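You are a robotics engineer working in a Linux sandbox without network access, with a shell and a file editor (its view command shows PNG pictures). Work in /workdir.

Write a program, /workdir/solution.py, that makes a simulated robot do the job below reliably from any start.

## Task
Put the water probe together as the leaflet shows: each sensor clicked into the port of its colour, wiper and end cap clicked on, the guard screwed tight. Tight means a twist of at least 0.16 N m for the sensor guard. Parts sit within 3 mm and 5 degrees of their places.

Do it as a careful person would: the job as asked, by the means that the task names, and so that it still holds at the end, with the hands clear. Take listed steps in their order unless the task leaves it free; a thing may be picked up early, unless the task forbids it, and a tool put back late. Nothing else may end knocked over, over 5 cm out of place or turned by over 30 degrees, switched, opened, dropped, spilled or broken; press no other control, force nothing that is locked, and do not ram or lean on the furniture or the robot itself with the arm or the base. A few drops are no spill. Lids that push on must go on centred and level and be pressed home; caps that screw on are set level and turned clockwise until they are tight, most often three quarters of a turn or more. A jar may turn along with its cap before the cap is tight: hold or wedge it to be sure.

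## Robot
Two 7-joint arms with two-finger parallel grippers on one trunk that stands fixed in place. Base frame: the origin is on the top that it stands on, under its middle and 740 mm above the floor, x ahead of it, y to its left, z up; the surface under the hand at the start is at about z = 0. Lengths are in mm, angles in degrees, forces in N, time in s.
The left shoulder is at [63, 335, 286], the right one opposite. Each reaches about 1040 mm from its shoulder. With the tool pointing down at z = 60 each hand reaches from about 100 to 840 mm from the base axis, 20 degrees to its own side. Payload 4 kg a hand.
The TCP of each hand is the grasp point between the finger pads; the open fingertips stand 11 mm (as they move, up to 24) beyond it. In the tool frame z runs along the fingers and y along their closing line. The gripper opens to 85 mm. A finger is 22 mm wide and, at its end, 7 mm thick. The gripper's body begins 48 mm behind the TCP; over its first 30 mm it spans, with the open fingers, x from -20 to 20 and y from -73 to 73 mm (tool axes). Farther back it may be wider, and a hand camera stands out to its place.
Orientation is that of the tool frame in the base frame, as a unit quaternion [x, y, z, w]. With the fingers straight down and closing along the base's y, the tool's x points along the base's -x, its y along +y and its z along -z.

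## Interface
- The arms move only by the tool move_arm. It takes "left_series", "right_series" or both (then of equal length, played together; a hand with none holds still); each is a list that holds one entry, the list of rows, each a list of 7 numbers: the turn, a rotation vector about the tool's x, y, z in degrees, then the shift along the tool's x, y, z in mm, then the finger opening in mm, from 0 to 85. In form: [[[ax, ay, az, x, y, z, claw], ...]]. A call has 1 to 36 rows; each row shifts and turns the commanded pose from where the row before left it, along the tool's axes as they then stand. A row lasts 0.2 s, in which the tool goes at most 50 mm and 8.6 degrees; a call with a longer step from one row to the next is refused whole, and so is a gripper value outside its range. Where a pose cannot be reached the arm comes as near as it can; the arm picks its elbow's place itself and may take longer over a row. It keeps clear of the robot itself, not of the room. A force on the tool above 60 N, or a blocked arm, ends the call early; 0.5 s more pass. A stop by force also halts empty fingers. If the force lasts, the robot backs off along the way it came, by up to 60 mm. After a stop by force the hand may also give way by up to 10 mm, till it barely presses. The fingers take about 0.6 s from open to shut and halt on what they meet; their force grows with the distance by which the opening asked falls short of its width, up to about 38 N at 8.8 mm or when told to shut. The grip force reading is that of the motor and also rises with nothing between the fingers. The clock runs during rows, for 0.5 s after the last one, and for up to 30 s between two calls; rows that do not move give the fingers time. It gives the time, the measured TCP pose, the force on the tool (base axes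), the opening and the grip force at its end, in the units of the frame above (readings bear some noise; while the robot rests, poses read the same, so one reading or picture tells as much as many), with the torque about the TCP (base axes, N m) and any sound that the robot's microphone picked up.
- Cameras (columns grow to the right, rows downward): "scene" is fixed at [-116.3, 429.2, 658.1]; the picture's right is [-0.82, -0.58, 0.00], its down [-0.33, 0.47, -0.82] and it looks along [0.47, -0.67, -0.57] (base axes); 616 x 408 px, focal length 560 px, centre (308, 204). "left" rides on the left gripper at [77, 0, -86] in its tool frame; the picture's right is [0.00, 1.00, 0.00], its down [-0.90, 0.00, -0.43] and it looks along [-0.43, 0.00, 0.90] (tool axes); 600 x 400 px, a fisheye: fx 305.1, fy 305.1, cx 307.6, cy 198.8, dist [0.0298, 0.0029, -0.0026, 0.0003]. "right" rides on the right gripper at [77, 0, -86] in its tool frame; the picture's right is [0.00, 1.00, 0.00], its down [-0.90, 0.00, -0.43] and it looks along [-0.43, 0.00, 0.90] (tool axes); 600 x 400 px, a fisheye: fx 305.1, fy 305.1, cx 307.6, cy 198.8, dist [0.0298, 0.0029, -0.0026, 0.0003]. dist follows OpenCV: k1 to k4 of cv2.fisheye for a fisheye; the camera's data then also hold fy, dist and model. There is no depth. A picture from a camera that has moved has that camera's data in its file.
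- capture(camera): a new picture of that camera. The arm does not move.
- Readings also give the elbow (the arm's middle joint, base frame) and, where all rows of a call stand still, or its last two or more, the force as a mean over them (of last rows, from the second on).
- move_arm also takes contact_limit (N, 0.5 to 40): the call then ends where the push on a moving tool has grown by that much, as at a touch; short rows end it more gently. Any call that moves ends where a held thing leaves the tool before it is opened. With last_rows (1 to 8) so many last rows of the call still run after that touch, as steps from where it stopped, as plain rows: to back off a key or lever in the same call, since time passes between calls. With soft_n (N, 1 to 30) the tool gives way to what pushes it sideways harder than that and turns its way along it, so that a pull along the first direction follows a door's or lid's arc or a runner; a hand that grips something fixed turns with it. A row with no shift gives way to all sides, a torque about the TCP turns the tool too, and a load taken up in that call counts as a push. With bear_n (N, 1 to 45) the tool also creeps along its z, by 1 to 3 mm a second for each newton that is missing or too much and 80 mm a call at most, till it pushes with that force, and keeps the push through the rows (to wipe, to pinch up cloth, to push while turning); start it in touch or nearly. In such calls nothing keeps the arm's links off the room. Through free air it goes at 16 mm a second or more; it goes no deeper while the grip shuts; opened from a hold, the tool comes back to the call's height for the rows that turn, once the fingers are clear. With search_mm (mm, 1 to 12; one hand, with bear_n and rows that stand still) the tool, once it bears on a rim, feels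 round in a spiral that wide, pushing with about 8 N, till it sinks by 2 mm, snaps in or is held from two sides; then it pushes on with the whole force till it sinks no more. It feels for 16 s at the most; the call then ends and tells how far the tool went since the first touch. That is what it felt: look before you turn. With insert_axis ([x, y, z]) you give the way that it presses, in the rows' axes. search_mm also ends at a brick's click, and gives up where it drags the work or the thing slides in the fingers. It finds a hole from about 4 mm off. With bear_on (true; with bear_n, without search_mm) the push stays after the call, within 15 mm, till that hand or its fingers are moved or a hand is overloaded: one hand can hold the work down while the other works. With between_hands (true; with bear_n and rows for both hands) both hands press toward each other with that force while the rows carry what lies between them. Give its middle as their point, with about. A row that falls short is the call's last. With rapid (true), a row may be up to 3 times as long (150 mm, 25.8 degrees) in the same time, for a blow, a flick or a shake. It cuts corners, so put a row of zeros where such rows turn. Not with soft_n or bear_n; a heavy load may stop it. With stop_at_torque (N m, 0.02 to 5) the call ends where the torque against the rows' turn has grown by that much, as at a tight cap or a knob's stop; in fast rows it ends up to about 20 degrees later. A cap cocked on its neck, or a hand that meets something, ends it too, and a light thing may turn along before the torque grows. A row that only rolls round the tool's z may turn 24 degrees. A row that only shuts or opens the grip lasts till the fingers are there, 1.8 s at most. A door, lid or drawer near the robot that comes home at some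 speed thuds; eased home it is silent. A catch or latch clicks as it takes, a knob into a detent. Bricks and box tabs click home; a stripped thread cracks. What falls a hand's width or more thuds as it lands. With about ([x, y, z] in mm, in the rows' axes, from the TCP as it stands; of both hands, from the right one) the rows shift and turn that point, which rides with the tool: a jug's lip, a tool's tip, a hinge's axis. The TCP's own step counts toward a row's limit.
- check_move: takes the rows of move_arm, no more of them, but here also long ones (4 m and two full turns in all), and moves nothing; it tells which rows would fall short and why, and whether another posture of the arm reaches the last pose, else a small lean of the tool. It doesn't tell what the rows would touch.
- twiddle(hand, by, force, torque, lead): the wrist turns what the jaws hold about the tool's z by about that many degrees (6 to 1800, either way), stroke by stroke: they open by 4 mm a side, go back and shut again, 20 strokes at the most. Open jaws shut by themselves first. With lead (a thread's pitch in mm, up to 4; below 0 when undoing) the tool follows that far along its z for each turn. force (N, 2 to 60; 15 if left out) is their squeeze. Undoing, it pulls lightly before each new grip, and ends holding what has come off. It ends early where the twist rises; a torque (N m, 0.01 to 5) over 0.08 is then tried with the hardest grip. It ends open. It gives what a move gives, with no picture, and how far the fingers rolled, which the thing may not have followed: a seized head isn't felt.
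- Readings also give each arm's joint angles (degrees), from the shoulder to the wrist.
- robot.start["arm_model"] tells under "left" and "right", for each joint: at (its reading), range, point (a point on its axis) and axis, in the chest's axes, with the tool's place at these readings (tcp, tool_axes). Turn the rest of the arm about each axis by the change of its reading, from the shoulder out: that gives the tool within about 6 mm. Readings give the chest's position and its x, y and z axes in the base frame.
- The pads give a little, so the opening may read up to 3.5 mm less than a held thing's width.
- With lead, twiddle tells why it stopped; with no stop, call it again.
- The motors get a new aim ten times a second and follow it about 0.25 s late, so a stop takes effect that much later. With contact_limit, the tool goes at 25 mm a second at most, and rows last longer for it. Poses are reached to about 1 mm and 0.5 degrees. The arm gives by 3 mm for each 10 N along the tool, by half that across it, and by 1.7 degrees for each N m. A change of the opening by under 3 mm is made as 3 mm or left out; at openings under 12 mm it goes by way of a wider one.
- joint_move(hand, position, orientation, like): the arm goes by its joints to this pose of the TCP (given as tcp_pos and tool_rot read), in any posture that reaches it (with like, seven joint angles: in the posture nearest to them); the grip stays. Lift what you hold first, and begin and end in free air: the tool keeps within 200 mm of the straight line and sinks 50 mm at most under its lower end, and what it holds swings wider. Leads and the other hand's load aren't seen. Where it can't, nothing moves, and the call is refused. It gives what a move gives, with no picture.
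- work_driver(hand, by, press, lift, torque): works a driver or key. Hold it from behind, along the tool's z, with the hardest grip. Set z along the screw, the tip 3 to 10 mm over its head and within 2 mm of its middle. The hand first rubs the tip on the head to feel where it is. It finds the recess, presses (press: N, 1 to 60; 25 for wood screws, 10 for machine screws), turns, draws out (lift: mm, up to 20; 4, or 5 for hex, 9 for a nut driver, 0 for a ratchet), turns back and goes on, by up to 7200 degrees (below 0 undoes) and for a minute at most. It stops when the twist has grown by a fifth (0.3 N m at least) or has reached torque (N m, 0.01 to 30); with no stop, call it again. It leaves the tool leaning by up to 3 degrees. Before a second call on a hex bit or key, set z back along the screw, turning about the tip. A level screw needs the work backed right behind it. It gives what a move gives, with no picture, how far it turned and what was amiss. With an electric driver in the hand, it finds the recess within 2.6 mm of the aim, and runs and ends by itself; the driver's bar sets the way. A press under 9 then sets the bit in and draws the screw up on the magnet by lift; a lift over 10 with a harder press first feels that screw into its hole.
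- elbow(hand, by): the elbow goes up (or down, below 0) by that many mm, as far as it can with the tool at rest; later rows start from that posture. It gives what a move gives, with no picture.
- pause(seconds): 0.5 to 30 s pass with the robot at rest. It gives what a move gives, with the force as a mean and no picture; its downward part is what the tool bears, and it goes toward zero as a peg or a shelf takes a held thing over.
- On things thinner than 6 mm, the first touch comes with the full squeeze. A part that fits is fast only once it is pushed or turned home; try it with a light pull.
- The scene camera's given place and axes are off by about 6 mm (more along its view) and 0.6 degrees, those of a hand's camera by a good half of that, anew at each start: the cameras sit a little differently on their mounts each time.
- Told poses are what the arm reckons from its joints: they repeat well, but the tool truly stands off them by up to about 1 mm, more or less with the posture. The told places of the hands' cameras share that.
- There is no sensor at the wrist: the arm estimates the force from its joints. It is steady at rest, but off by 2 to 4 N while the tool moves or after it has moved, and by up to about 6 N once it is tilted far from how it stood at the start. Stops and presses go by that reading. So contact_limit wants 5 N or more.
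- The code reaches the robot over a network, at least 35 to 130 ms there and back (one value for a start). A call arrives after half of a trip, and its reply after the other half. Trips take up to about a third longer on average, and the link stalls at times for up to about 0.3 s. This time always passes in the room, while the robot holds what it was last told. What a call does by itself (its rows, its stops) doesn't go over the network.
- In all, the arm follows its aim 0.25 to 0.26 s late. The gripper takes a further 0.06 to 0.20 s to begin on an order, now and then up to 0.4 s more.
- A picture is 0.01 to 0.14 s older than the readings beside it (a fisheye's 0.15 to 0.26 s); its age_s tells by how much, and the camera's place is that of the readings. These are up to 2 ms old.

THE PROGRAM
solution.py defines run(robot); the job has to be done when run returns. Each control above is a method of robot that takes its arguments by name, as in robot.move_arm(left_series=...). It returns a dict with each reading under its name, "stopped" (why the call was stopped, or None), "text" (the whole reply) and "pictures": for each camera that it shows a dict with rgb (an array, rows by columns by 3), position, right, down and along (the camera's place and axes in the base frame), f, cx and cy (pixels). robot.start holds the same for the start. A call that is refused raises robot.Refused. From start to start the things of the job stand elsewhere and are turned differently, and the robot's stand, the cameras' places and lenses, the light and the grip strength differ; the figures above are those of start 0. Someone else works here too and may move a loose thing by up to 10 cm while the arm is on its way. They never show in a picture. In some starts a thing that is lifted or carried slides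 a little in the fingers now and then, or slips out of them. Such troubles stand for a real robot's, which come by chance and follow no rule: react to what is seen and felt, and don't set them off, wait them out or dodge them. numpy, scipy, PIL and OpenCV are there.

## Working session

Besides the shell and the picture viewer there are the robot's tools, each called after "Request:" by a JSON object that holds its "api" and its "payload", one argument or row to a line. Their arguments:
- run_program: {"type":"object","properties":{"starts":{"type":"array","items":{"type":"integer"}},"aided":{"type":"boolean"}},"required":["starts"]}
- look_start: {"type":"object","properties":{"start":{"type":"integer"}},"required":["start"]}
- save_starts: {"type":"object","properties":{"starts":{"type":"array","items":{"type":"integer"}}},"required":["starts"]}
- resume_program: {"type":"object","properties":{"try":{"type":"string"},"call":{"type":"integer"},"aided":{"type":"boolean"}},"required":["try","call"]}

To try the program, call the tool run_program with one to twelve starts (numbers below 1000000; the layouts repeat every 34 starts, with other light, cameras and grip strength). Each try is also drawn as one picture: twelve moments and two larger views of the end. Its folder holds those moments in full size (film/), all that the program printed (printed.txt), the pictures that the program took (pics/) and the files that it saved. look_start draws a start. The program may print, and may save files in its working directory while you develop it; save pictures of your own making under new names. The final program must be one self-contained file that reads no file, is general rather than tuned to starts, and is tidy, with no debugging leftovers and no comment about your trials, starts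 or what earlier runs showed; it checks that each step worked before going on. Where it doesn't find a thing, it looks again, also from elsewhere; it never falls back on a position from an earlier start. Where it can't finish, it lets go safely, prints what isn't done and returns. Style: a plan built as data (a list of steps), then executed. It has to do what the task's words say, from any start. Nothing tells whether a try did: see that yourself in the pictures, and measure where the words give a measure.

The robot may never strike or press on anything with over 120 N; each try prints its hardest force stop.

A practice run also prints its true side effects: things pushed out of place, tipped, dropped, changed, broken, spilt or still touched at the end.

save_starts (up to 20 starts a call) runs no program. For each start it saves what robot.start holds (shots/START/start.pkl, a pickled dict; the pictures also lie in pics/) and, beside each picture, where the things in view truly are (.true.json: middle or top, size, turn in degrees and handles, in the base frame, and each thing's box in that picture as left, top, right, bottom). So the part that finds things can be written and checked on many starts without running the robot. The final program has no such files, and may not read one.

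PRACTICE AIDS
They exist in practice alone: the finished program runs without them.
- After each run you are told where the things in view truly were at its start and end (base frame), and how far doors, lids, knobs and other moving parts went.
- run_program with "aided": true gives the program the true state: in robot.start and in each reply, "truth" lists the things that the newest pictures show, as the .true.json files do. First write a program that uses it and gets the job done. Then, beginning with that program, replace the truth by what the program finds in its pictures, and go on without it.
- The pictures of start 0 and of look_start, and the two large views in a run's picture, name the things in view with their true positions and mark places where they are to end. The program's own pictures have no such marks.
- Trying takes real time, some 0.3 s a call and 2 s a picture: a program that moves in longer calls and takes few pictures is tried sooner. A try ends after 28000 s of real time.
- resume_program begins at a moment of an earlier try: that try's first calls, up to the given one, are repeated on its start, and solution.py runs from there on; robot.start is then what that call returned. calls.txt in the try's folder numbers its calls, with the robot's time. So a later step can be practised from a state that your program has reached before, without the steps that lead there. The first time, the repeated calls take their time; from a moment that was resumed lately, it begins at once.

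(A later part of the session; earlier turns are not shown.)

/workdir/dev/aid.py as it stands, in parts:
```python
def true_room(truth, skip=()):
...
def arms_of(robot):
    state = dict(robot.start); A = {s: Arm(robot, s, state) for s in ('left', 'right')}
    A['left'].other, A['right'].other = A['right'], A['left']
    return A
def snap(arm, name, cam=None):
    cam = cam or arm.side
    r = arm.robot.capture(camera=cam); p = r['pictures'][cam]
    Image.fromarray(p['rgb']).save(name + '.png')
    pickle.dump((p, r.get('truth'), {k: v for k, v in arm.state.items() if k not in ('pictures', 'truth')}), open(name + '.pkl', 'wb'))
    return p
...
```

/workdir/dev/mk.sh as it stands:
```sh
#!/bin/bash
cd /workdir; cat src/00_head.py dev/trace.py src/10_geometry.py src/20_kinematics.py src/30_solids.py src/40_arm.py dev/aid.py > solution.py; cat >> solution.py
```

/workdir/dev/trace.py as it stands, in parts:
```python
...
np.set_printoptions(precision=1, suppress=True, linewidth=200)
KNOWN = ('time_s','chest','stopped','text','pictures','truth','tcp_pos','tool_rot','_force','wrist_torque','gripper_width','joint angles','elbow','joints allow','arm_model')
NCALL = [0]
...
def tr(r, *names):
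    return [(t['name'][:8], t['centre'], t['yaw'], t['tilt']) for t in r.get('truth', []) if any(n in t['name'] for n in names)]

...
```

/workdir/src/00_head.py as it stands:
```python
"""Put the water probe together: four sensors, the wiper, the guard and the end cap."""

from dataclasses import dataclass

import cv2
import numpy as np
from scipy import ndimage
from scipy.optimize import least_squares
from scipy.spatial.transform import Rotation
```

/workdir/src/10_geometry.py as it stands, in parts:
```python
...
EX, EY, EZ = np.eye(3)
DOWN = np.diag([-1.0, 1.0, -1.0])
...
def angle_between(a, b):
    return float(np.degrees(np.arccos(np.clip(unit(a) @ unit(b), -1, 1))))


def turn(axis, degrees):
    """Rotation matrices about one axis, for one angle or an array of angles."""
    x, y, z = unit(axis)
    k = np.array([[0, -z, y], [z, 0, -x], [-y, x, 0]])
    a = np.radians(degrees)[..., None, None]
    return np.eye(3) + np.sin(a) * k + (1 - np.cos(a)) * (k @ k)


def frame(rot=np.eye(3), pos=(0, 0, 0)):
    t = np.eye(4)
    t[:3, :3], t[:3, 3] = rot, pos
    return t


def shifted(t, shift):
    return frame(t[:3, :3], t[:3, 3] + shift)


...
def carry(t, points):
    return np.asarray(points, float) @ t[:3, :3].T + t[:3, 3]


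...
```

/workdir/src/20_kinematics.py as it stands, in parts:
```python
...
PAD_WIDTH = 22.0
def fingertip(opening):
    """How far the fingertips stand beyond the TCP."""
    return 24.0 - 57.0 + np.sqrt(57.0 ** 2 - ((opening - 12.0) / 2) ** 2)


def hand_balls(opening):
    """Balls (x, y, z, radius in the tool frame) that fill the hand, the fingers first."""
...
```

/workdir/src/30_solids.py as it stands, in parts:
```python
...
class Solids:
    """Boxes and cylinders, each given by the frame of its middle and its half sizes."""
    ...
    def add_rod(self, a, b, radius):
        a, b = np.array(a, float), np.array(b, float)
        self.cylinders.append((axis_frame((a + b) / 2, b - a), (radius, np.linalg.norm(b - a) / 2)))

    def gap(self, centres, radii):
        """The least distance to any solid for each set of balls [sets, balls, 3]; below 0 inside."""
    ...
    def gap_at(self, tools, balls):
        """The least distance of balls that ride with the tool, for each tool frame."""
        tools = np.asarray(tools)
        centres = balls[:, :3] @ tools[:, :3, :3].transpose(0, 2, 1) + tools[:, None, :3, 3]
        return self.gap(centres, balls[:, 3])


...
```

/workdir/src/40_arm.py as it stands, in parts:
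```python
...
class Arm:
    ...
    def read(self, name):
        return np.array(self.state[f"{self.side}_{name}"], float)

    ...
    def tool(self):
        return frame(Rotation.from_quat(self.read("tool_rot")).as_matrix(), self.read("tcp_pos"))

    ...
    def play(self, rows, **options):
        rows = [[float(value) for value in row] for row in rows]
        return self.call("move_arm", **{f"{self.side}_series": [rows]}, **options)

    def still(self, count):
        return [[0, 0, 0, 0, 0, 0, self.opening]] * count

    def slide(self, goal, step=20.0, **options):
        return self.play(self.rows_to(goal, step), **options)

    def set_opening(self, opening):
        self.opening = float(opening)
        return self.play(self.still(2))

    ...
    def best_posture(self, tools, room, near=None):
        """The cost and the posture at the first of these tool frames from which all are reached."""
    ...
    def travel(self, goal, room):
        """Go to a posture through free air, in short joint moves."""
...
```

View /workdir/pics/m.png

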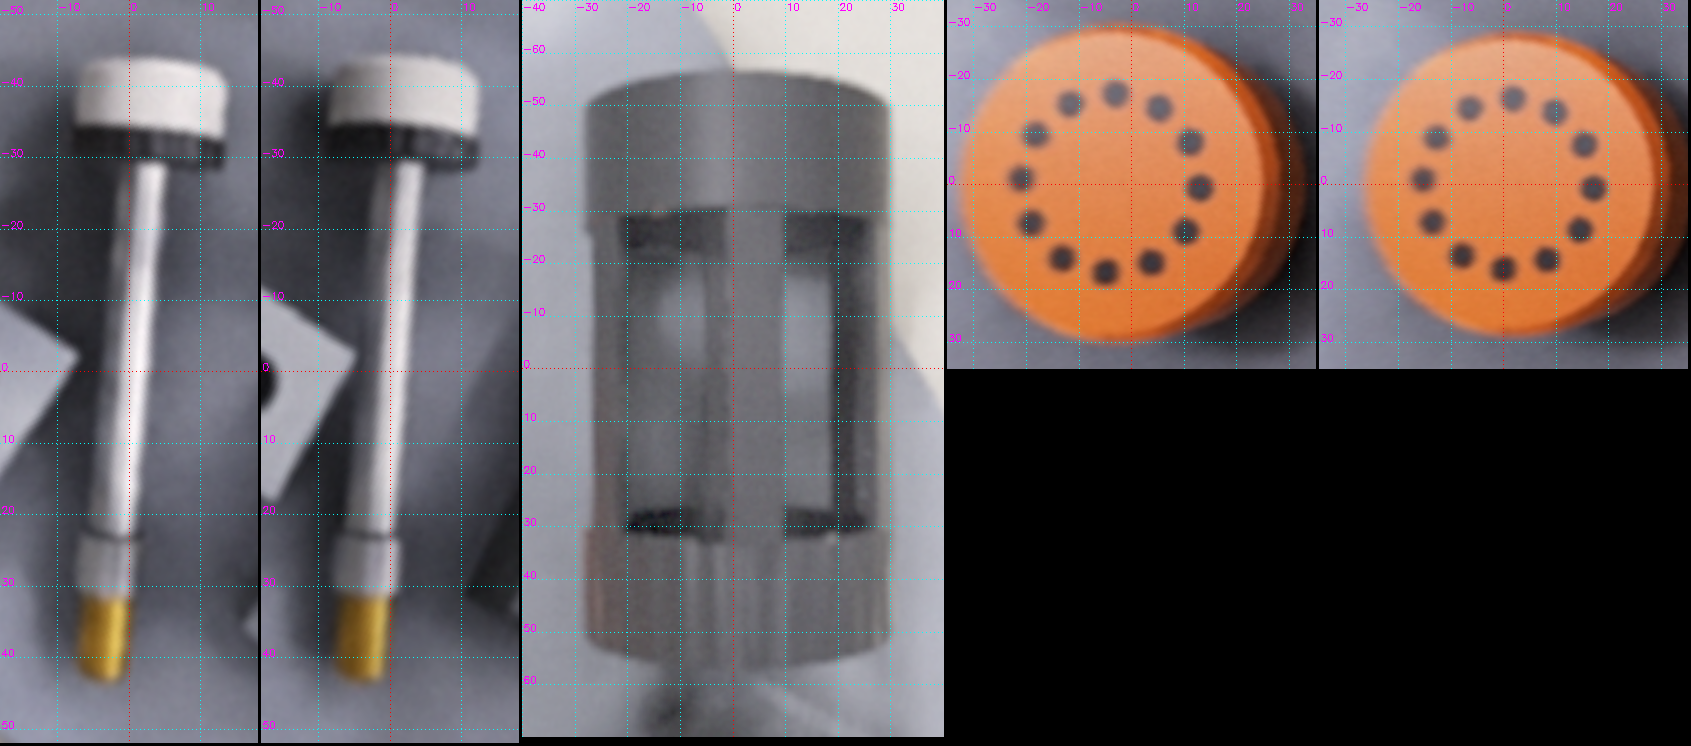

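```bash
cd /workdir; tail -4 runs/008_start0/calls.txt; dev/mk.sh <<'E'
def run(robot):
    A=arms_of(robot); L,R=A['left'],A['right']; L.opening=0
    rot=L.tool[:3,:3]
    port=np.array([270.9+12.73,-169.7-12.73,83])
    def at(dx,dy,z): return frame(DOWN,port+(1.3+dx,dy,70+z))
    def show(s): print(s,'z',(L.tool[:3,3]-at(0,0,0)[:3,3]),'F',L.read('force'),tr(L.state,'red','body'),L.state['stopped'],{k:v for k,v in L.state.items() if not any(n in k for n in KNOWN) and 'mean' not in k})
    L.slide(at(0,0,25)); snap(L,'above')
    for dx in (3.5,2.5,1.5):
        L.slide(at(dx,0,4)); show('start')
        L.slide(at(dx,0,-8),step=2,contact_limit=6); show(f'dx{dx}')
        L.slide(at(dx,0,4))
    L.slide(at(0,0,4)); show('start')
    L.slide(at(0,0,-14),step=2,contact_limit=6); show('c')
    for i in range(8):
        r=L.play([[0,0,0,0,0,1.5,0]]+L.still(2)); show(i)
        if L.read('force')[2]>45: break
    print(r['text'][-400:])
E
```

```text
46 84.5 s capture
47 86.0 s move_arm
48 87.6 s move_arm
49 87.6 s capture
```

Request:
{"api": "resume_program", "payload": {
  "try": "runs/008_start0",
  "call": 49,
  "aided": true
}}

```text
start 0: the program ran to its end; ended at 113 s after 21 calls; force stops 0; side effects: wp red is still touched; picture: runs/009_start0/film.png
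truly, at the start (base frame, mm): blue sensor middle [212.0, -20.0, 40.0], turned -90.0 degrees; red sensor middle [212.0, -110.0, 43.0], turned -90.0 degrees; yellow sensor middle [212.0, -65.0, 44.0], turned -90.0 degrees; green sensor middle [212.0, 25.0, 44.0], turned -90.0 degrees; wiper middle [254.0, 17.0, 16.0], turned -178.0 degrees; sensor guard middle [221.0, -260.0, 37.0], turned 149.0 degrees; end cap middle [334.0, -281.0, 17.0], turned 177.0 degrees; water probe leaflet middle [498.0, -81.0, 143.0], turned -89.0 degrees; probe body middle [272.0, -170.0, 46.0], turned -90.0 degrees; grey work board middle [287.0, -170.0, 11.0], turned -90.0 degrees
truly, at the end (base frame, mm): blue sensor middle [212.0, -20.0, 40.0], turned -90.0 degrees; red sensor middle [285.0, -184.0, 105.0], turned -90.0 degrees; yellow sensor middle [212.0, -65.0, 44.0], turned -90.0 degrees; green sensor middle [212.0, 25.0, 44.0], turned -90.0 degrees; wiper middle [254.0, 17.0, 16.0], turned -178.0 degrees; sensor guard middle [221.0, -260.0, 37.0], turned 149.0 degrees; end cap middle [334.0, -281.0, 17.0], turned 177.0 degrees; probe body middle [272.0, -171.0, 46.0], turned -91.0 degrees; grey work board middle [287.0, -170.0, 11.0], turned -90.0 degrees; water probe leaflet middle [498.0, -81.0, 143.0], turned -89.0 degrees
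as far along as the tool got {'taken': ''}
start z [ 1.6 -0.5  4.3] F [-2.1 -0.3  0.6] [('red sens', [286.0, -183.0, 120.0], -90.0, 1), ('probe bo', [272.0, -170.0, 46.0], -90.0, 0)] None {'taken': ''}
dx1.5 z [ 1.6  0.6 -8.8] F [-1.5 -0.6  0.9] [('red sens', [286.0, -182.0, 107.0], -90.0, 1), ('probe bo', [272.0, -170.0, 46.0], -90.0, 0)] None {'taken': ''}
start z [ 1.  -0.2  4.2] F [-0.4  0.6  1.5] [('red sens', [285.0, -183.0, 120.0], -90.0, 1), ('probe bo', [272.0, -170.0, 46.0], -90.0, 0)] None {'taken': ''}
c z [ -0.2   0.  -10.9] F [ 0.4 -0.9  2.5] [('red sens', [284.0, -183.0, 105.0], -90.0, 1), ('probe bo', [272.0, -170.0, 46.0], -91.0, 0)] stopped in row 10 (left hand): the force on the tool changed by as much as was asked; the commanded pose now lies on the row's line, as far along as the tool got {'taken': ''}
0 z [ -0.1  -0.1 -11. ] F [ 0.4 -0.9  4.4] [('red sens', [284.0, -183.0, 105.0], -90.0, 1), ('probe bo', [272.0, -170.0, 46.0], -91.0, 0)] None {'taken': ''}
1 z [ -0.   -0.4 -11. ] F [ 0.1 -0.3  7.5] [('red sens', [284.0, -183.0, 105.0], -90.0, 1), ('probe bo', [272.0, -170.0, 46.0], -91.0, 0)] None {'taken': ''}
2 z [ -0.1  -0.3 -11.1] F [ 0.5 -0.2  9.2] [('red sens', [284.0, -183.0, 105.0], -90.0, 1), ('probe bo', [272.0, -170.0, 46.0], -91.0, 0)] None {'taken': ''}
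3 z [ -0.   -0.4 -11.1] F [ 0.3  0.6 12.1] [('red sens', [284.0, -183.0, 105.0], -90.0, 1), ('probe bo', [272.0, -170.0, 46.0], -91.0, 0)] None {'taken': ''}
4 z [ -0.   -0.5 -11.1] F [ 0.2  1.  13.8] [('red sens', [284.0, -183.0, 105.0], -90.0, 1), ('probe bo', [272.0, -170.0, 46.0], -91.0, 0)] None {'taken': ''}
5 z [  0.4  -1.1 -11.1] F [-0.1  1.8 17. ] [('red sens', [285.0, -184.0, 105.0], -90.0, 1), ('probe bo', [272.0, -170.0, 46.0], -91.0, 0)] None {'taken': ''}
6 z [  0.7  -1.2 -11.1] F [-0.9  1.5 18.4] [('red sens', [285.0, -184.0, 105.0], -90.0, 1), ('probe bo', [272.0, -170.0, 46.0], -91.0, 0)] None {'taken': ''}
7 z [  0.5  -1.4 -11.2] F [-0.1  2.4 21.2] [('red sens', [285.0, -184.0, 105.0], -90.0, 1), ('probe bo', [272.0, -171.0, 46.0], -91.0, 0)] None {'taken': ''}
ght_mean force: [0.88, 2.46, 1.41]
right_wrist_torque: [-0.24, 0.02, -0.02]
right_gripper_width: 85.1
right_grip_force: 0.0
right_joint angles: [40.6, -3.9, 67.1, 103.8, 3.6, 77.4, -109.3]
right_elbow: [49.0, -351.9, 705.9]
left joints allow a turn about the tool's z of: [100.0, -320.0]
chest position: [0.1, -0.1, 285.8]
chest axes: [[1.0, 0.0, 0.0002], [0.0, 1.0, -0.0001], [-0.0002, 0.0001, 1.0]]
```

```bash
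cd /workdir; cat $(ls -d runs/* | tail -1)/printed.txt | head -16 | sed "s/'red sens'/r/; s/'probe bo'/b/"
```

```text
start z [4.  0.5 4.1] F [-1.  -1.5  2. ] [(r, [288.0, -182.0, 120.0], -90.0, 0), (b, [272.0, -170.0, 46.0], -90.0, 0)] None {'taken': ''}
dx3.5 z [ 3.3 -1.1  0.1] F [-0.3  0.3  1.3] [(r, [288.0, -183.0, 116.0], -90.0, 1), (b, [272.0, -170.0, 46.0], -90.0, 0)] stopped in row 7 (left hand): the force on the tool changed by as much as was asked; the commanded pose now lies on the row's line, as far along as the tool got {'taken': ''}
start z [ 2.  -0.3  4. ] F [ 0.9 -0.1  0.7] [(r, [286.0, -183.0, 120.0], -90.0, 0), (b, [272.0, -170.0, 46.0], -90.0, 0)] None {'taken': ''}
dx2.5 z [ 2.4 -0.2 -1.4] F [ 1.1 -1.   1.8] [(r, [286.0, -182.0, 115.0], -90.0, 2), (b, [272.0, -170.0, 46.0], -90.0, 0)] stopped in row 7 (left hand): the force on the tool changed by as much as was asked; the commanded pose now lies on the row's line, as far along as the tool got {'taken': ''}
start z [ 1.6 -0.5  4.3] F [-2.1 -0.3  0.6] [(r, [286.0, -183.0, 120.0], -90.0, 1), (b, [272.0, -170.0, 46.0], -90.0, 0)] None {'taken': ''}
dx1.5 z [ 1.6  0.6 -8.8] F [-1.5 -0.6  0.9] [(r, [286.0, -182.0, 107.0], -90.0, 1), (b, [272.0, -170.0, 46.0], -90.0, 0)] None {'taken': ''}
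start z [ 1.  -0.2  4.2] F [-0.4  0.6  1.5] [(r, [285.0, -183.0, 120.0], -90.0, 1), (b, [272.0, -170.0, 46.0], -90.0, 0)] None {'taken': ''}
c z [ -0.2   0.  -10.9] F [ 0.4 -0.9  2.5] [(r, [284.0, -183.0, 105.0], -90.0, 1), (b, [272.0, -170.0, 46.0], -91.0, 0)] stopped in row 10 (left hand): the force on the tool changed by as much as was asked; the commanded pose now lies on the row's line, as far along as the tool got {'taken': ''}
0 z [ -0.1  -0.1 -11. ] F [ 0.4 -0.9  4.4] [(r, [284.0, -183.0, 105.0], -90.0, 1), (b, [272.0, -170.0, 46.0], -91.0, 0)] None {'taken': ''}
1 z [ -0.   -0.4 -11. ] F [ 0.1 -0.3  7.5] [(r, [284.0, -183.0, 105.0], -90.0, 1), (b, [272.0, -170.0, 46.0], -91.0, 0)] None {'taken': ''}
2 z [ -0.1  -0.3 -11.1] F [ 0.5 -0.2  9.2] [(r, [284.0, -183.0, 105.0], -90.0, 1), (b, [272.0, -170.0, 46.0], -91.0, 0)] None {'taken': ''}
3 z [ -0.   -0.4 -11.1] F [ 0.3  0.6 12.1] [(r, [284.0, -183.0, 105.0], -90.0, 1), (b, [272.0, -170.0, 46.0], -91.0, 0)] None {'taken': ''}
4 z [ -0.   -0.5 -11.1] F [ 0.2  1.  13.8] [(r, [284.0, -183.0, 105.0], -90.0, 1), (b, [272.0, -170.0, 46.0], -91.0, 0)] None {'taken': ''}
5 z [  0.4  -1.1 -11.1] F [-0.1  1.8 17. ] [(r, [285.0, -184.0, 105.0], -90.0, 1), (b, [272.0, -170.0, 46.0], -91.0, 0)] None {'taken': ''}
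6 z [  0.7  -1.2 -11.1] F [-0.9  1.5 18.4] [(r, [285.0, -184.0, 105.0], -90.0, 1), (b, [272.0, -170.0, 46.0], -91.0, 0)] None {'taken': ''}
7 z [  0.5  -1.4 -11.2] F [-0.1  2.4 21.2] [(r, [285.0, -184.0, 105.0], -90.0, 1), (b, [272.0, -171.0, 46.0], -91.0, 0)] None {'taken': ''}
```

```bash
cd /workdir; sed -i "s/KNOWN = (/KNOWN = ('taken','mean',/" dev/trace.py; cat >> dev/aid.py <<'E'
def extras(r): return {k:v for k,v in r.items() if not any(n in k for n in KNOWN)}
E
dev/mk.sh <<'E'
def run(robot):
    A=arms_of(robot); L,R=A['left'],A['right']; L.opening=0
    def show(s,r): print(s,L.tool[:3,3],'F',L.read('force'),tr(r,'red'),r['stopped'],extras(r))
    for i in range(12):
        r=L.play([[0,0,0,0,0,1.5,0]]+L.still(2)); show(i,r)
        if L.read('force')[2]>48 or extras(r): break
    for i in range(2):
        r=L.play([[0,0,0,0,0,1.5,0]]+L.still(2)); show(i,r)
    r=L.slide(L.tool);show('rel',r)
    r=L.set_opening(22);show('open',r)
    r=L.play([[0,0,0,0,0,-20,22]]*3);show('up',r)
E
```

```text
(no output)
```

Request:
{"api": "resume_program", "payload": {
  "try": "runs/009_start0",
  "call": 70,
  "aided": true
}}

```text
start 0: the program ran to its end; ended at 123 s after 8 calls; force stops 0; side effects: none; picture: runs/010_start0/film.png
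truly, at the start (base frame, mm): blue sensor middle [212.0, -20.0, 40.0], turned -90.0 degrees; red sensor middle [212.0, -110.0, 43.0], turned -90.0 degrees; yellow sensor middle [212.0, -65.0, 44.0], turned -90.0 degrees; green sensor middle [212.0, 25.0, 44.0], turned -90.0 degrees; wiper middle [254.0, 17.0, 16.0], turned -178.0 degrees; sensor guard middle [221.0, -260.0, 37.0], turned 149.0 degrees; end cap middle [334.0, -281.0, 17.0], turned 177.0 degrees; water probe leaflet middle [498.0, -81.0, 143.0], turned -89.0 degrees; probe body middle [272.0, -170.0, 46.0], turned -90.0 degrees; grey work board middle [287.0, -170.0, 11.0], turned -90.0 degrees
truly, at the end (base frame, mm): blue sensor middle [212.0, -20.0, 40.0], turned -90.0 degrees; red sensor middle [284.0, -183.0, 104.0], turned -90.0 degrees; yellow sensor middle [212.0, -65.0, 44.0], turned -90.0 degrees; green sensor middle [212.0, 25.0, 44.0], turned -90.0 degrees; wiper middle [254.0, 17.0, 16.0], turned -178.0 degrees; sensor guard middle [221.0, -260.0, 37.0], turned 149.0 degrees; end cap middle [334.0, -281.0, 17.0], turned 177.0 degrees; probe body middle [272.0, -170.0, 46.0], turned -91.0 degrees; grey work board middle [287.0, -170.0, 11.0], turned -90.0 degrees; water probe leaflet middle [498.0, -81.0, 143.0], turned -89.0 degrees
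0 [ 285.3 -183.8  141.8] F [-0.8  2.4 22.7] [('red sens', [285.0, -184.0, 105.0], -90.0, 1)] None {}
1 [ 285.9 -184.1  141.4] F [ 0.2  3.6 24. ] [('red sens', [285.0, -184.0, 105.0], -90.0, 2)] None {}
2 [ 286.  -184.   140.4] F [-1.   3.9 24.7] [('red sens', [285.0, -184.0, 104.0], -90.0, 1)] None {'heard': 'snap'}
0 [ 286.3 -184.2  140.1] F [-1.   4.4 25.8] [('red sens', [285.0, -184.0, 104.0], -90.0, 1)] None {}
1 [ 286.3 -184.3  138.5] F [-1.4  5.1 26.1] [('red sens', [285.0, -184.0, 104.0], -90.0, 1)] None {}
rel [ 286.4 -184.3  138.4] F [-1.5  5.  26. ] [('red sens', [285.0, -184.0, 104.0], -90.0, 1)] None {}
open [ 285.5 -183.5  138.5] F [ 0.9 -0.7  0.6] [('red sens', [284.0, -183.0, 104.0], -90.0, 0)] None {}
up [ 285.1 -181.8  182.3] F [-0.8 -0.3  2. ] [('red sens', [284.0, -183.0, 104.0], -90.0, 0)] None {}
```

```bash
cd /workdir; cat > src/15_parts.py <<'E'
# ---------------------------------------------------------------- the kit


@dataclass(frozen=True)
class Part:
    """A turned part. Heights run along its axis from the foot, the end that goes on first."""

    name: str
    profile: tuple      # (from height, to height, radius, colour) for each section
    hold: float         # the height at which the fingers take it
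    seat: float         # the height of its foot over the probe's top when it is home
    port: str = "centre"

    @property
    def length(self):
        return self.profile[-1][1]

    @property
    def held_section(self):
        return next(section for section in self.profile if section[0] <= self.hold < section[1])

    @property
    def width(self):
        return 2 * self.held_section[2]

    def solids(self, place):
        solids = Solids()
        for low, high, radius, _ in self.profile:
            solids.add_rod(*carry(place, [low * EZ, high * EZ]), radius)
        return solids

    def balls(self, place):
        """Balls that fill the part."""
        balls = []
        for low, high, radius, _ in self.profile:
            size = min(radius, (high - low) / 2, 8)
            ring = turn(EZ, np.arange(0, 360, 30.0)) @ EX * (radius - size) if radius > size + 1 else np.zeros((1, 3))
            for z in np.linspace(low + size, high - size, int((high - low) / size / 1.5) + 1):
                balls += [(*point, size) for point in carry(place, ring + z * EZ)]
        return np.array(balls)


def sensor(colour, head):
    profile = ((0, 12, 3.6, "gold"), (12, 20, 6, "steel"), (20, 60, 6, colour), head)
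    return Part(f"{colour} sensor", profile, hold=50, seat=-12, port=colour)


RED = sensor("red", (60, 66, 5.3, "black"))
BLUE = sensor("blue", (60, 60.1, 3.5, "steel"))
GREEN = sensor("green", (60, 68, 3.5, "steel"))
YELLOW = sensor("yellow", (60, 67, 5.3, "black"))
SENSORS = (RED, BLUE, GREEN, YELLOW)
WIPER = Part("wiper", ((0, 12, 3.6, "gold"), (12, 20, 4.7, "steel"), (20, 70.5, 3.1, "steel"),
                       (70.5, 75, 10.6, "black"), (75, 84, 10.8, "white")), hold=77, seat=-12)
GUARD = Part("guard", ((0, 22, 29, "black"), (22, 74, 28, "bars"), (74, 96, 29, "black")), hold=85, seat=-22)
CAP = Part("end cap", ((0, 8, 26, "orange"), (8, 18, 29, "orange")), hold=13.5, seat=66)
PARTS = (*SENSORS, WIPER, GUARD, CAP)

BOARD_TOP = 8.0
PROBE_TOP = 83.0
PORT_RADIUS = 18.0


E
cat > src/70_grasp.py <<'E'
# ---------------------------------------------------------------- choosing a grip

STANDOFF = 55.0


def grip_frame(part, lean, inset, offset):
    """The tool in the part's frame. It leans by lean from the part's axis, and the part's hold
    lies inset from the fingertips and offset from the middle of the pads."""
    rot = turn(EY, lean) @ DOWN
    return frame(rot, part.hold * EZ - rot @ (offset, 0, fingertip(part.width) - inset))


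def grip_cost(part, grip):
    """How poor a grip is, by the length and depth of the line on which the pads meet the part."""
    low, high = (70.5, 84) if part is WIPER else part.held_section[:2]
    heights = np.arange(low + 0.25, high, 0.5)
    x, _, z = carry(np.linalg.inv(grip), heights[:, None] * EZ).T
    inside = np.minimum(PAD_WIDTH / 2 - np.abs(x), fingertip(part.width) - z)
    inside = inside[(inside > 0) & (z > fingertip(part.width) - 36)]
    if len(inside) < 12 or inside.max() < 3.4:
        return np.inf
    return max(18 - len(inside) / 2, 0) * 1.5 + max(7 - inside.max(), 0) * 3


def upright(place):
    return place[2, 2] > 0.9


def rolled(place, degrees):
    return place @ frame(turn(EZ, degrees))


def way_in(tool):
    """Tool frames from the standoff to the grip."""
    return [shifted(tool, -distance * tool[:3, 2]) for distance in (STANDOFF, 30, 15, 6, 0)]


def way_down(part, tool):
    """Tool frames from above the probe to where the fingers let the part go."""
    rise = {WIPER: 76, GUARD: 92}.get(part, 35)
    return [shifted(tool, share * rise * EZ) for share in (1, 0.6, 0.3, 0.1, 0)]


def tightness(room, ways, balls, least):
    """For each way of the tool, a cost for passing things closely; infinite under the least gap."""
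    ways = np.array(ways)
    fingers = balls[:, 3] < 6
    tips, rest = (room.gap_at(ways.reshape(-1, 4, 4), group).reshape(len(ways), -1).min(axis=1)
                  for group in (balls[fingers], balls[~fingers]))
    cost = np.maximum(5 - tips, 0) * 3 + np.maximum(25 - rest, 0)
    return np.where((tips >= least) & (rest >= 5), cost, np.inf)


def cheapest(arm, room, ways, costs, near=None):
    """The cost, posture and index of the best of these ways for one arm."""
    best = (np.inf, None, None)
    for i in np.argsort(costs):
        if costs[i] >= best[0]:
            break
        cost, posture = arm.best_posture([ways[i][0], ways[i][-1]], room, near)
        if cost + costs[i] < best[0]:
            best = (cost + costs[i], posture, i)
    return best


def pick_ways(part, place, grip, room):
    rolls = np.arange(0, 360, 15.0) if upright(place) else np.add.outer((0, 180), (-24, -12, 0, 12, 24)).ravel()
    ways = [way_in(rolled(place, roll) @ grip) for roll in rolls]
    costs = tightness(room, ways, hand_balls(open_width(part)), 0.8)
    if not upright(place):
        costs += np.abs((rolls + 90) % 180 - 90) / 2
    return ways, np.where([way[0][2, 2] < -0.2 for way in ways], costs, np.inf)


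def place_ways(part, goal, grip, room):
    ways = [way_down(part, rolled(goal, roll) @ grip) for roll in np.arange(0, 360, 15.0)]
    return ways, tightness(room, ways, hand_balls(part.width + 5), 2.0)


def open_width(part):
    return min(part.width + (14 if part.width < 30 else 24), 85)


def choose_grip(arms, part, place, goal, room):
    """The cost, arm, standoff posture and way in of the best grip that also sets the part at goal."""
    best = (np.inf, None, None, None)
    leans = (0, 12, 24, 36, 48) if upright(place) else (30, 40, 50, 60, 70, 80, 90, 100)
    leans = [(lean_cost(part, place, side * lean), side * lean) for lean in leans for side in (1, -1)]
    for base, lean in sorted(set(leans)):
        grips = [grip_frame(part, lean, inset, offset) for inset in (4, 6, 10, 15) for offset in (0, -4, 4, -7, 7)]
        options = []
        for grip in sorted(grips, key=lambda grip: grip_cost(part, grip)):
            cost = base + grip_cost(part, grip)
            if cost >= min([best[0] - 15] + [option[0] for option in options]):
                break
            picks = pick_ways(part, place, grip, room)
            if np.isfinite(picks[1]).any():
                places = place_ways(part, goal, grip, room)
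                typical = sum(np.sort(costs)[len(costs) // 12] for costs in (picks[1], places[1]))
                options.append((cost + min(typical, picks[1].min() + places[1].min() + 20), cost, picks, places))
        for _, cost, picks, places in sorted(options, key=lambda option: option[0])[:2]:
            for arm in arms:
                pick_cost, posture, index = cheapest(arm, room, *picks)
                if cost + pick_cost < best[0]:
                    total = cost + pick_cost + cheapest(arm, room, *places, near=posture)[0]
                    if total < best[0]:
                        best = (total, arm, posture, picks[0][index])
    return best


def lean_cost(part, place, lean):
    """A grip is better the less it leans, and with the camera on the side of the part's foot."""
    if upright(place):
        return abs(lean) / 2 + (lean > 0) * lean / 2
    return abs(abs(lean) - 45) / 3 + (lean > 0) * 25


E
sed -i 's|src/10_geometry.py src/20_kinematics.py src/30_solids.py src/40_arm.py|src/[1-7]*.py|' dev/mk.sh
cat >> dev/aid.py <<'E'
def truth_of(r,name): return [t for t in r['truth'] if name in t['name']][0]
def show(arm,s,*names):
    r=arm.state; print(s,arm.tool[:3,3],'F',arm.read('force'),'w',arm.read('gripper_width'),tr(r,*names),(r['stopped'] or '')[:60],extras(r))
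    for k in list(extras(r)): r.pop(k)
def pickplace(arm,part,place,goal,room,name):
    t0=time.process_time()
    c,a,q,way=choose_grip([arm],part,place,goal,room); grip=np.linalg.inv(place)@way[-1]
    print('grip',round(c),'lean',angle_between(-grip[:3,2],EZ),'hold in tool',carry(np.linalg.inv(grip),part.hold*EZ),'cpu',time.process_time()-t0)
    arm.set_opening(open_width(part)); arm.travel(q,room+part.solids(place)); snap(arm,name+'_pre')
    arm.slide(way[-1],contact_limit=8); snap(arm,name+'_at'); arm.set_opening(0); show(arm,'gripped',name)
    held=np.linalg.inv(arm.tool)@place; arm.load=part.balls(held)
    arm.slide(shifted(arm.tool,60*EZ)); snap(arm,name+'_held');show(arm,'lifted',name)
    ways,costs=place_ways(part,goal,np.linalg.inv(held),room)
    c,q,i=cheapest(arm,room,ways,costs); arm.travel(q,room); snap(arm,name+'_hover'); show(arm,'hover',name)
    arm.load=np.zeros((0,4))
    return ways[i]
def press(arm,top,room,name):
    ways=[[frame(turn(EZ,y)@DOWN,top+(24+h)*EZ) for h in (25,0)] for y in range(0,360,15)]
    c,q,i=cheapest(arm,room,ways,tightness(room,ways,hand_balls(0),1)); arm.set_opening(0); arm.travel(q,room)
    arm.slide(shifted(ways[i][1],-4*EZ),step=4,contact_limit=6); show(arm,'touch',name)
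    for n in (18,27,36,45):
        r=arm.play(arm.still(8),bear_n=n); show(arm,f'bear{n}',name)
        if 'heard' in r: break
    arm.play([[0,0,0,0,0,-15,0]]*4); show(arm,'up',name)
E
dev/mk.sh <<'E'
def run(robot):
    A=arms_of(robot); L,R=A['left'],A['right']; off=np.array([-1,.3,0])
    for part,d in ((BLUE,(1,1)),(GREEN,(-1,-1)),(YELLOW,(-1,1))):
        T=L.state['truth']; n=part.port
        room=true_room(T,[n]); t=truth_of(L.state,n); place=frame(pos=np.array([*t['centre'][:2],10])+off)
        goal=frame(pos=np.array([*truth_of(L.state,'body')['centre'][:2],72])+off+12.73*np.array([*d,0]))
        way=pickplace(L,part,place,goal,room,n)
        L.slide(shifted(way[-1],15*EZ)); snap(L,n+'_low'); L.slide(shifted(way[-1],-2*EZ),step=3,contact_limit=6); show(L,'in',n)
        L.set_opening(17); L.slide(shifted(L.tool,45*EZ)); show(L,'free',n)
        press(L,goal[:3,3]+part.length*EZ,room,n)
E
```

```text
(no output)
```

Request:
{"api": "resume_program", "payload": {
  "try": "runs/010_start0",
  "call": 78,
  "aided": true
}}

```text
start 0: the program ran to its end; ended at 222 s after 69 calls; force stops 0; side effects: none; picture: runs/011_start0/film.png
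truly, at the start (base frame, mm): blue sensor middle [212.0, -20.0, 40.0], turned -90.0 degrees; red sensor middle [212.0, -110.0, 43.0], turned -90.0 degrees; yellow sensor middle [212.0, -65.0, 44.0], turned -90.0 degrees; green sensor middle [212.0, 25.0, 44.0], turned -90.0 degrees; wiper middle [254.0, 17.0, 16.0], turned -178.0 degrees; sensor guard middle [221.0, -260.0, 37.0], turned 149.0 degrees; end cap middle [334.0, -281.0, 17.0], turned 177.0 degrees; water probe leaflet middle [498.0, -81.0, 143.0], turned -89.0 degrees; probe body middle [272.0, -170.0, 46.0], turned -90.0 degrees; grey work board middle [287.0, -170.0, 11.0], turned -90.0 degrees
truly, at the end (base frame, mm): blue sensor middle [284.0, -158.0, 101.0], turned 34.0 degrees; red sensor middle [284.0, -183.0, 104.0], turned -88.0 degrees; yellow sensor middle [259.0, -158.0, 105.0], turned -135.0 degrees; green sensor middle [259.0, -183.0, 105.0], turned -90.0 degrees; wiper middle [254.0, 17.0, 16.0], turned -177.0 degrees; sensor guard middle [222.0, -260.0, 37.0], turned 149.0 degrees; end cap middle [334.0, -281.0, 17.0], turned 177.0 degrees; probe body middle [272.0, -170.0, 46.0], turned -90.0 degrees; grey work board middle [287.0, -170.0, 11.0], turned -90.0 degrees; water probe leaflet middle [498.0, -81.0, 143.0], turned -89.0 degrees
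59.0, 102.0], 32.0, 2)]  {}
bear27 [ 284.9 -158.2  154.9] F [-2.8  4.7 27.2] w 0.0 [('blue sen', [285.0, -159.0, 101.0], 33.0, 1)]  {'heard': 'snap'}
up [ 283.5 -156.6  200. ] F [ 0.3 -0.4  1.8] w 0.0 [('blue sen', [285.0, -158.0, 101.0], 33.0, 0)]  {}
grip 23 lean 0.0 hold in tool [ 4. -0. 14.] cpu 0.677275721
gripped [207.3  25.7  73.6] F [ 0.4 -1.6  3.1] w 12.5 [('green se', [212.0, 26.0, 44.0], -90.0, 0)]  {}
lifted [207.7  26.4 133.7] F [0.1 0.3 0.7] w 12.5 [('green se', [213.0, 26.0, 104.0], -90.0, 0)]  {}
hover [ 254.9 -182.9  170.7] F [-0.4 -1.4  1.3] w 12.5 [('green se', [260.0, -183.0, 141.0], -90.0, 0)]  {}
in [ 254.6 -183.4  135.6] F [0.4 1.2 3.1] w 12.5 [('green se', [259.0, -183.0, 106.0], -90.0, 0)] stopped in row 6 (left hand): the force on the tool changed  {}
free [ 255.2 -184.   181.4] F [ 1.1 -0.7  1.7] w 16.8 [('green se', [259.0, -183.0, 106.0], -90.0, 0)]  {}
touch [ 258.6 -183.6  164. ] F [ 1.8 -2.3  1.8] w 0.0 [('green se', [259.0, -183.0, 106.0], -90.0, 0)] stopped in row 8 (left hand): the force on the tool changed  {}
bear18 [ 260.1 -185.4  163.4] F [ 2.  -2.  17.9] w 0.0 [('green se', [260.0, -184.0, 106.0], -90.0, 3)]  {}
bear27 [ 258.6 -186.   162.7] F [-2.   1.7 26.1] w 0.0 [('green se', [259.0, -185.0, 105.0], -90.0, 2)]  {'heard': 'snap'}
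up [ 258.6 -183.8  208.2] F [-0.1 -0.8  0.1] w 0.0 [('green se', [259.0, -183.0, 105.0], -90.0, 0)]  {}
grip 27 lean 0.0 hold in tool [ 4. -0. 18.] cpu 0.6977152670000004
gripped [206.7 -64.4  77.8] F [-0.3  0.7  1. ] w 12.5 [('yellow s', [212.0, -65.0, 44.0], -90.0, 1)]  {}
lifted [206.8 -64.9 138.1] F [-0.9 -0.7 -0.9] w 12.5 [('yellow s', [212.0, -65.0, 104.0], -90.0, 0)]  {}
hover [ 256.2 -153.4  175.2] F [ 0.2 -0.6  1.5] w 12.5 [('yellow s', [260.0, -158.0, 141.0], -135.0, 0)]  {}
in [ 255.1 -154.1  139.9] F [0.8 0.5 3.8] w 12.5 [('yellow s', [259.0, -158.0, 106.0], -135.0, 0)]  {}
free [ 254.9 -153.8  183.2] F [ 0.2 -0.4  0.3] w 16.8 [('yellow s', [259.0, -158.0, 106.0], -135.0, 0)]  {}
touch [ 258.3 -157.2  162.9] F [ 0.8 -0.1  2. ] w 0.0 [('yellow s', [259.0, -158.0, 106.0], -135.0, 0)] stopped in row 8 (left hand): the force on the tool changed  {}
bear18 [ 259.2 -159.1  162.9] F [-0.9 -0.7 16.6] w 0.0 [('yellow s', [259.0, -159.0, 105.0], -135.0, 3)]  {}
bear27 [ 259.  -158.3  161.7] F [-2.6  4.2 27.2] w 0.0 [('yellow s', [259.0, -159.0, 105.0], -135.0, 2)]  {'heard': 'snap'}
up [ 257.9 -157.   205.5] F [ 1.7 -0.7 -0.4] w 0.0 [('yellow s', [259.0, -158.0, 105.0], -135.0, 0)]  {}
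```

```bash
cd /workdir; cat $(ls -d runs/* | tail -1)/printed.txt | head -22
```

```text
grip 38 lean 0.0 hold in tool [ 4. -0. 18.] cpu 1.644936133
gripped [214.2 -21.3  77.7] F [ 1.7 -0.7  1.2] w 12.5 [('blue sen', [212.0, -20.0, 40.0], -90.0, 0)]  {}
lifted [213.7 -21.  138.2] F [ 1.3 -2.1  2.2] w 12.5 [('blue sen', [212.0, -20.0, 101.0], -90.0, 0)]  {}
hover [ 283.9 -153.8  175. ] F [ 0.3  0.3 -1. ] w 12.5 [('blue sen', [284.0, -156.0, 137.0], 30.0, 0)]  {}
in [ 283.  -153.6  150.5] F [ 1.7 -0.8  3.1] w 12.5 [('blue sen', [283.0, -156.0, 113.0], 30.0, 0)] stopped in row 4 (left hand): the force on the tool changed  {}
free [ 283.2 -152.8  196.1] F [-0.8 -1.1  1.1] w 16.8 [('blue sen', [284.0, -158.0, 102.0], 32.0, 0)]  {}
touch [ 283.5 -157.3  156.3] F [0.6 0.1 2.3] w 0.0 [('blue sen', [284.0, -158.0, 102.0], 32.0, 0)] stopped in row 8 (left hand): the force on the tool changed  {}
bear18 [ 284.6 -158.9  156.1] F [ 1.   2.  17.4] w 0.0 [('blue sen', [285.0, -159.0, 102.0], 32.0, 2)]  {}
bear27 [ 284.9 -158.2  154.9] F [-2.8  4.7 27.2] w 0.0 [('blue sen', [285.0, -159.0, 101.0], 33.0, 1)]  {'heard': 'snap'}
up [ 283.5 -156.6  200. ] F [ 0.3 -0.4  1.8] w 0.0 [('blue sen', [285.0, -158.0, 101.0], 33.0, 0)]  {}
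grip 23 lean 0.0 hold in tool [ 4. -0. 14.] cpu 0.677275721
gripped [207.3  25.7  73.6] F [ 0.4 -1.6  3.1] w 12.5 [('green se', [212.0, 26.0, 44.0], -90.0, 0)]  {}
lifted [207.7  26.4 133.7] F [0.1 0.3 0.7] w 12.5 [('green se', [213.0, 26.0, 104.0], -90.0, 0)]  {}
hover [ 254.9 -182.9  170.7] F [-0.4 -1.4  1.3] w 12.5 [('green se', [260.0, -183.0, 141.0], -90.0, 0)]  {}
in [ 254.6 -183.4  135.6] F [0.4 1.2 3.1] w 12.5 [('green se', [259.0, -183.0, 106.0], -90.0, 0)] stopped in row 6 (left hand): the force on the tool changed  {}
free [ 255.2 -184.   181.4] F [ 1.1 -0.7  1.7] w 16.8 [('green se', [259.0, -183.0, 106.0], -90.0, 0)]  {}
touch [ 258.6 -183.6  164. ] F [ 1.8 -2.3  1.8] w 0.0 [('green se', [259.0, -183.0, 106.0], -90.0, 0)] stopped in row 8 (left hand): the force on the tool changed  {}
bear18 [ 260.1 -185.4  163.4] F [ 2.  -2.  17.9] w 0.0 [('green se', [260.0, -184.0, 106.0], -90.0, 3)]  {}
bear27 [ 258.6 -186.   162.7] F [-2.   1.7 26.1] w 0.0 [('green se', [259.0, -185.0, 105.0], -90.0, 2)]  {'heard': 'snap'}
up [ 258.6 -183.8  208.2] F [-0.1 -0.8  0.1] w 0.0 [('green se', [259.0, -183.0, 105.0], -90.0, 0)]  {}
grip 27 lean 0.0 hold in tool [ 4. -0. 18.] cpu 0.6977152670000004
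gripped [206.7 -64.4  77.8] F [-0.3  0.7  1. ] w 12.5 [('yellow s', [212.0, -65.0, 44.0], -90.0, 1)]  {}
```

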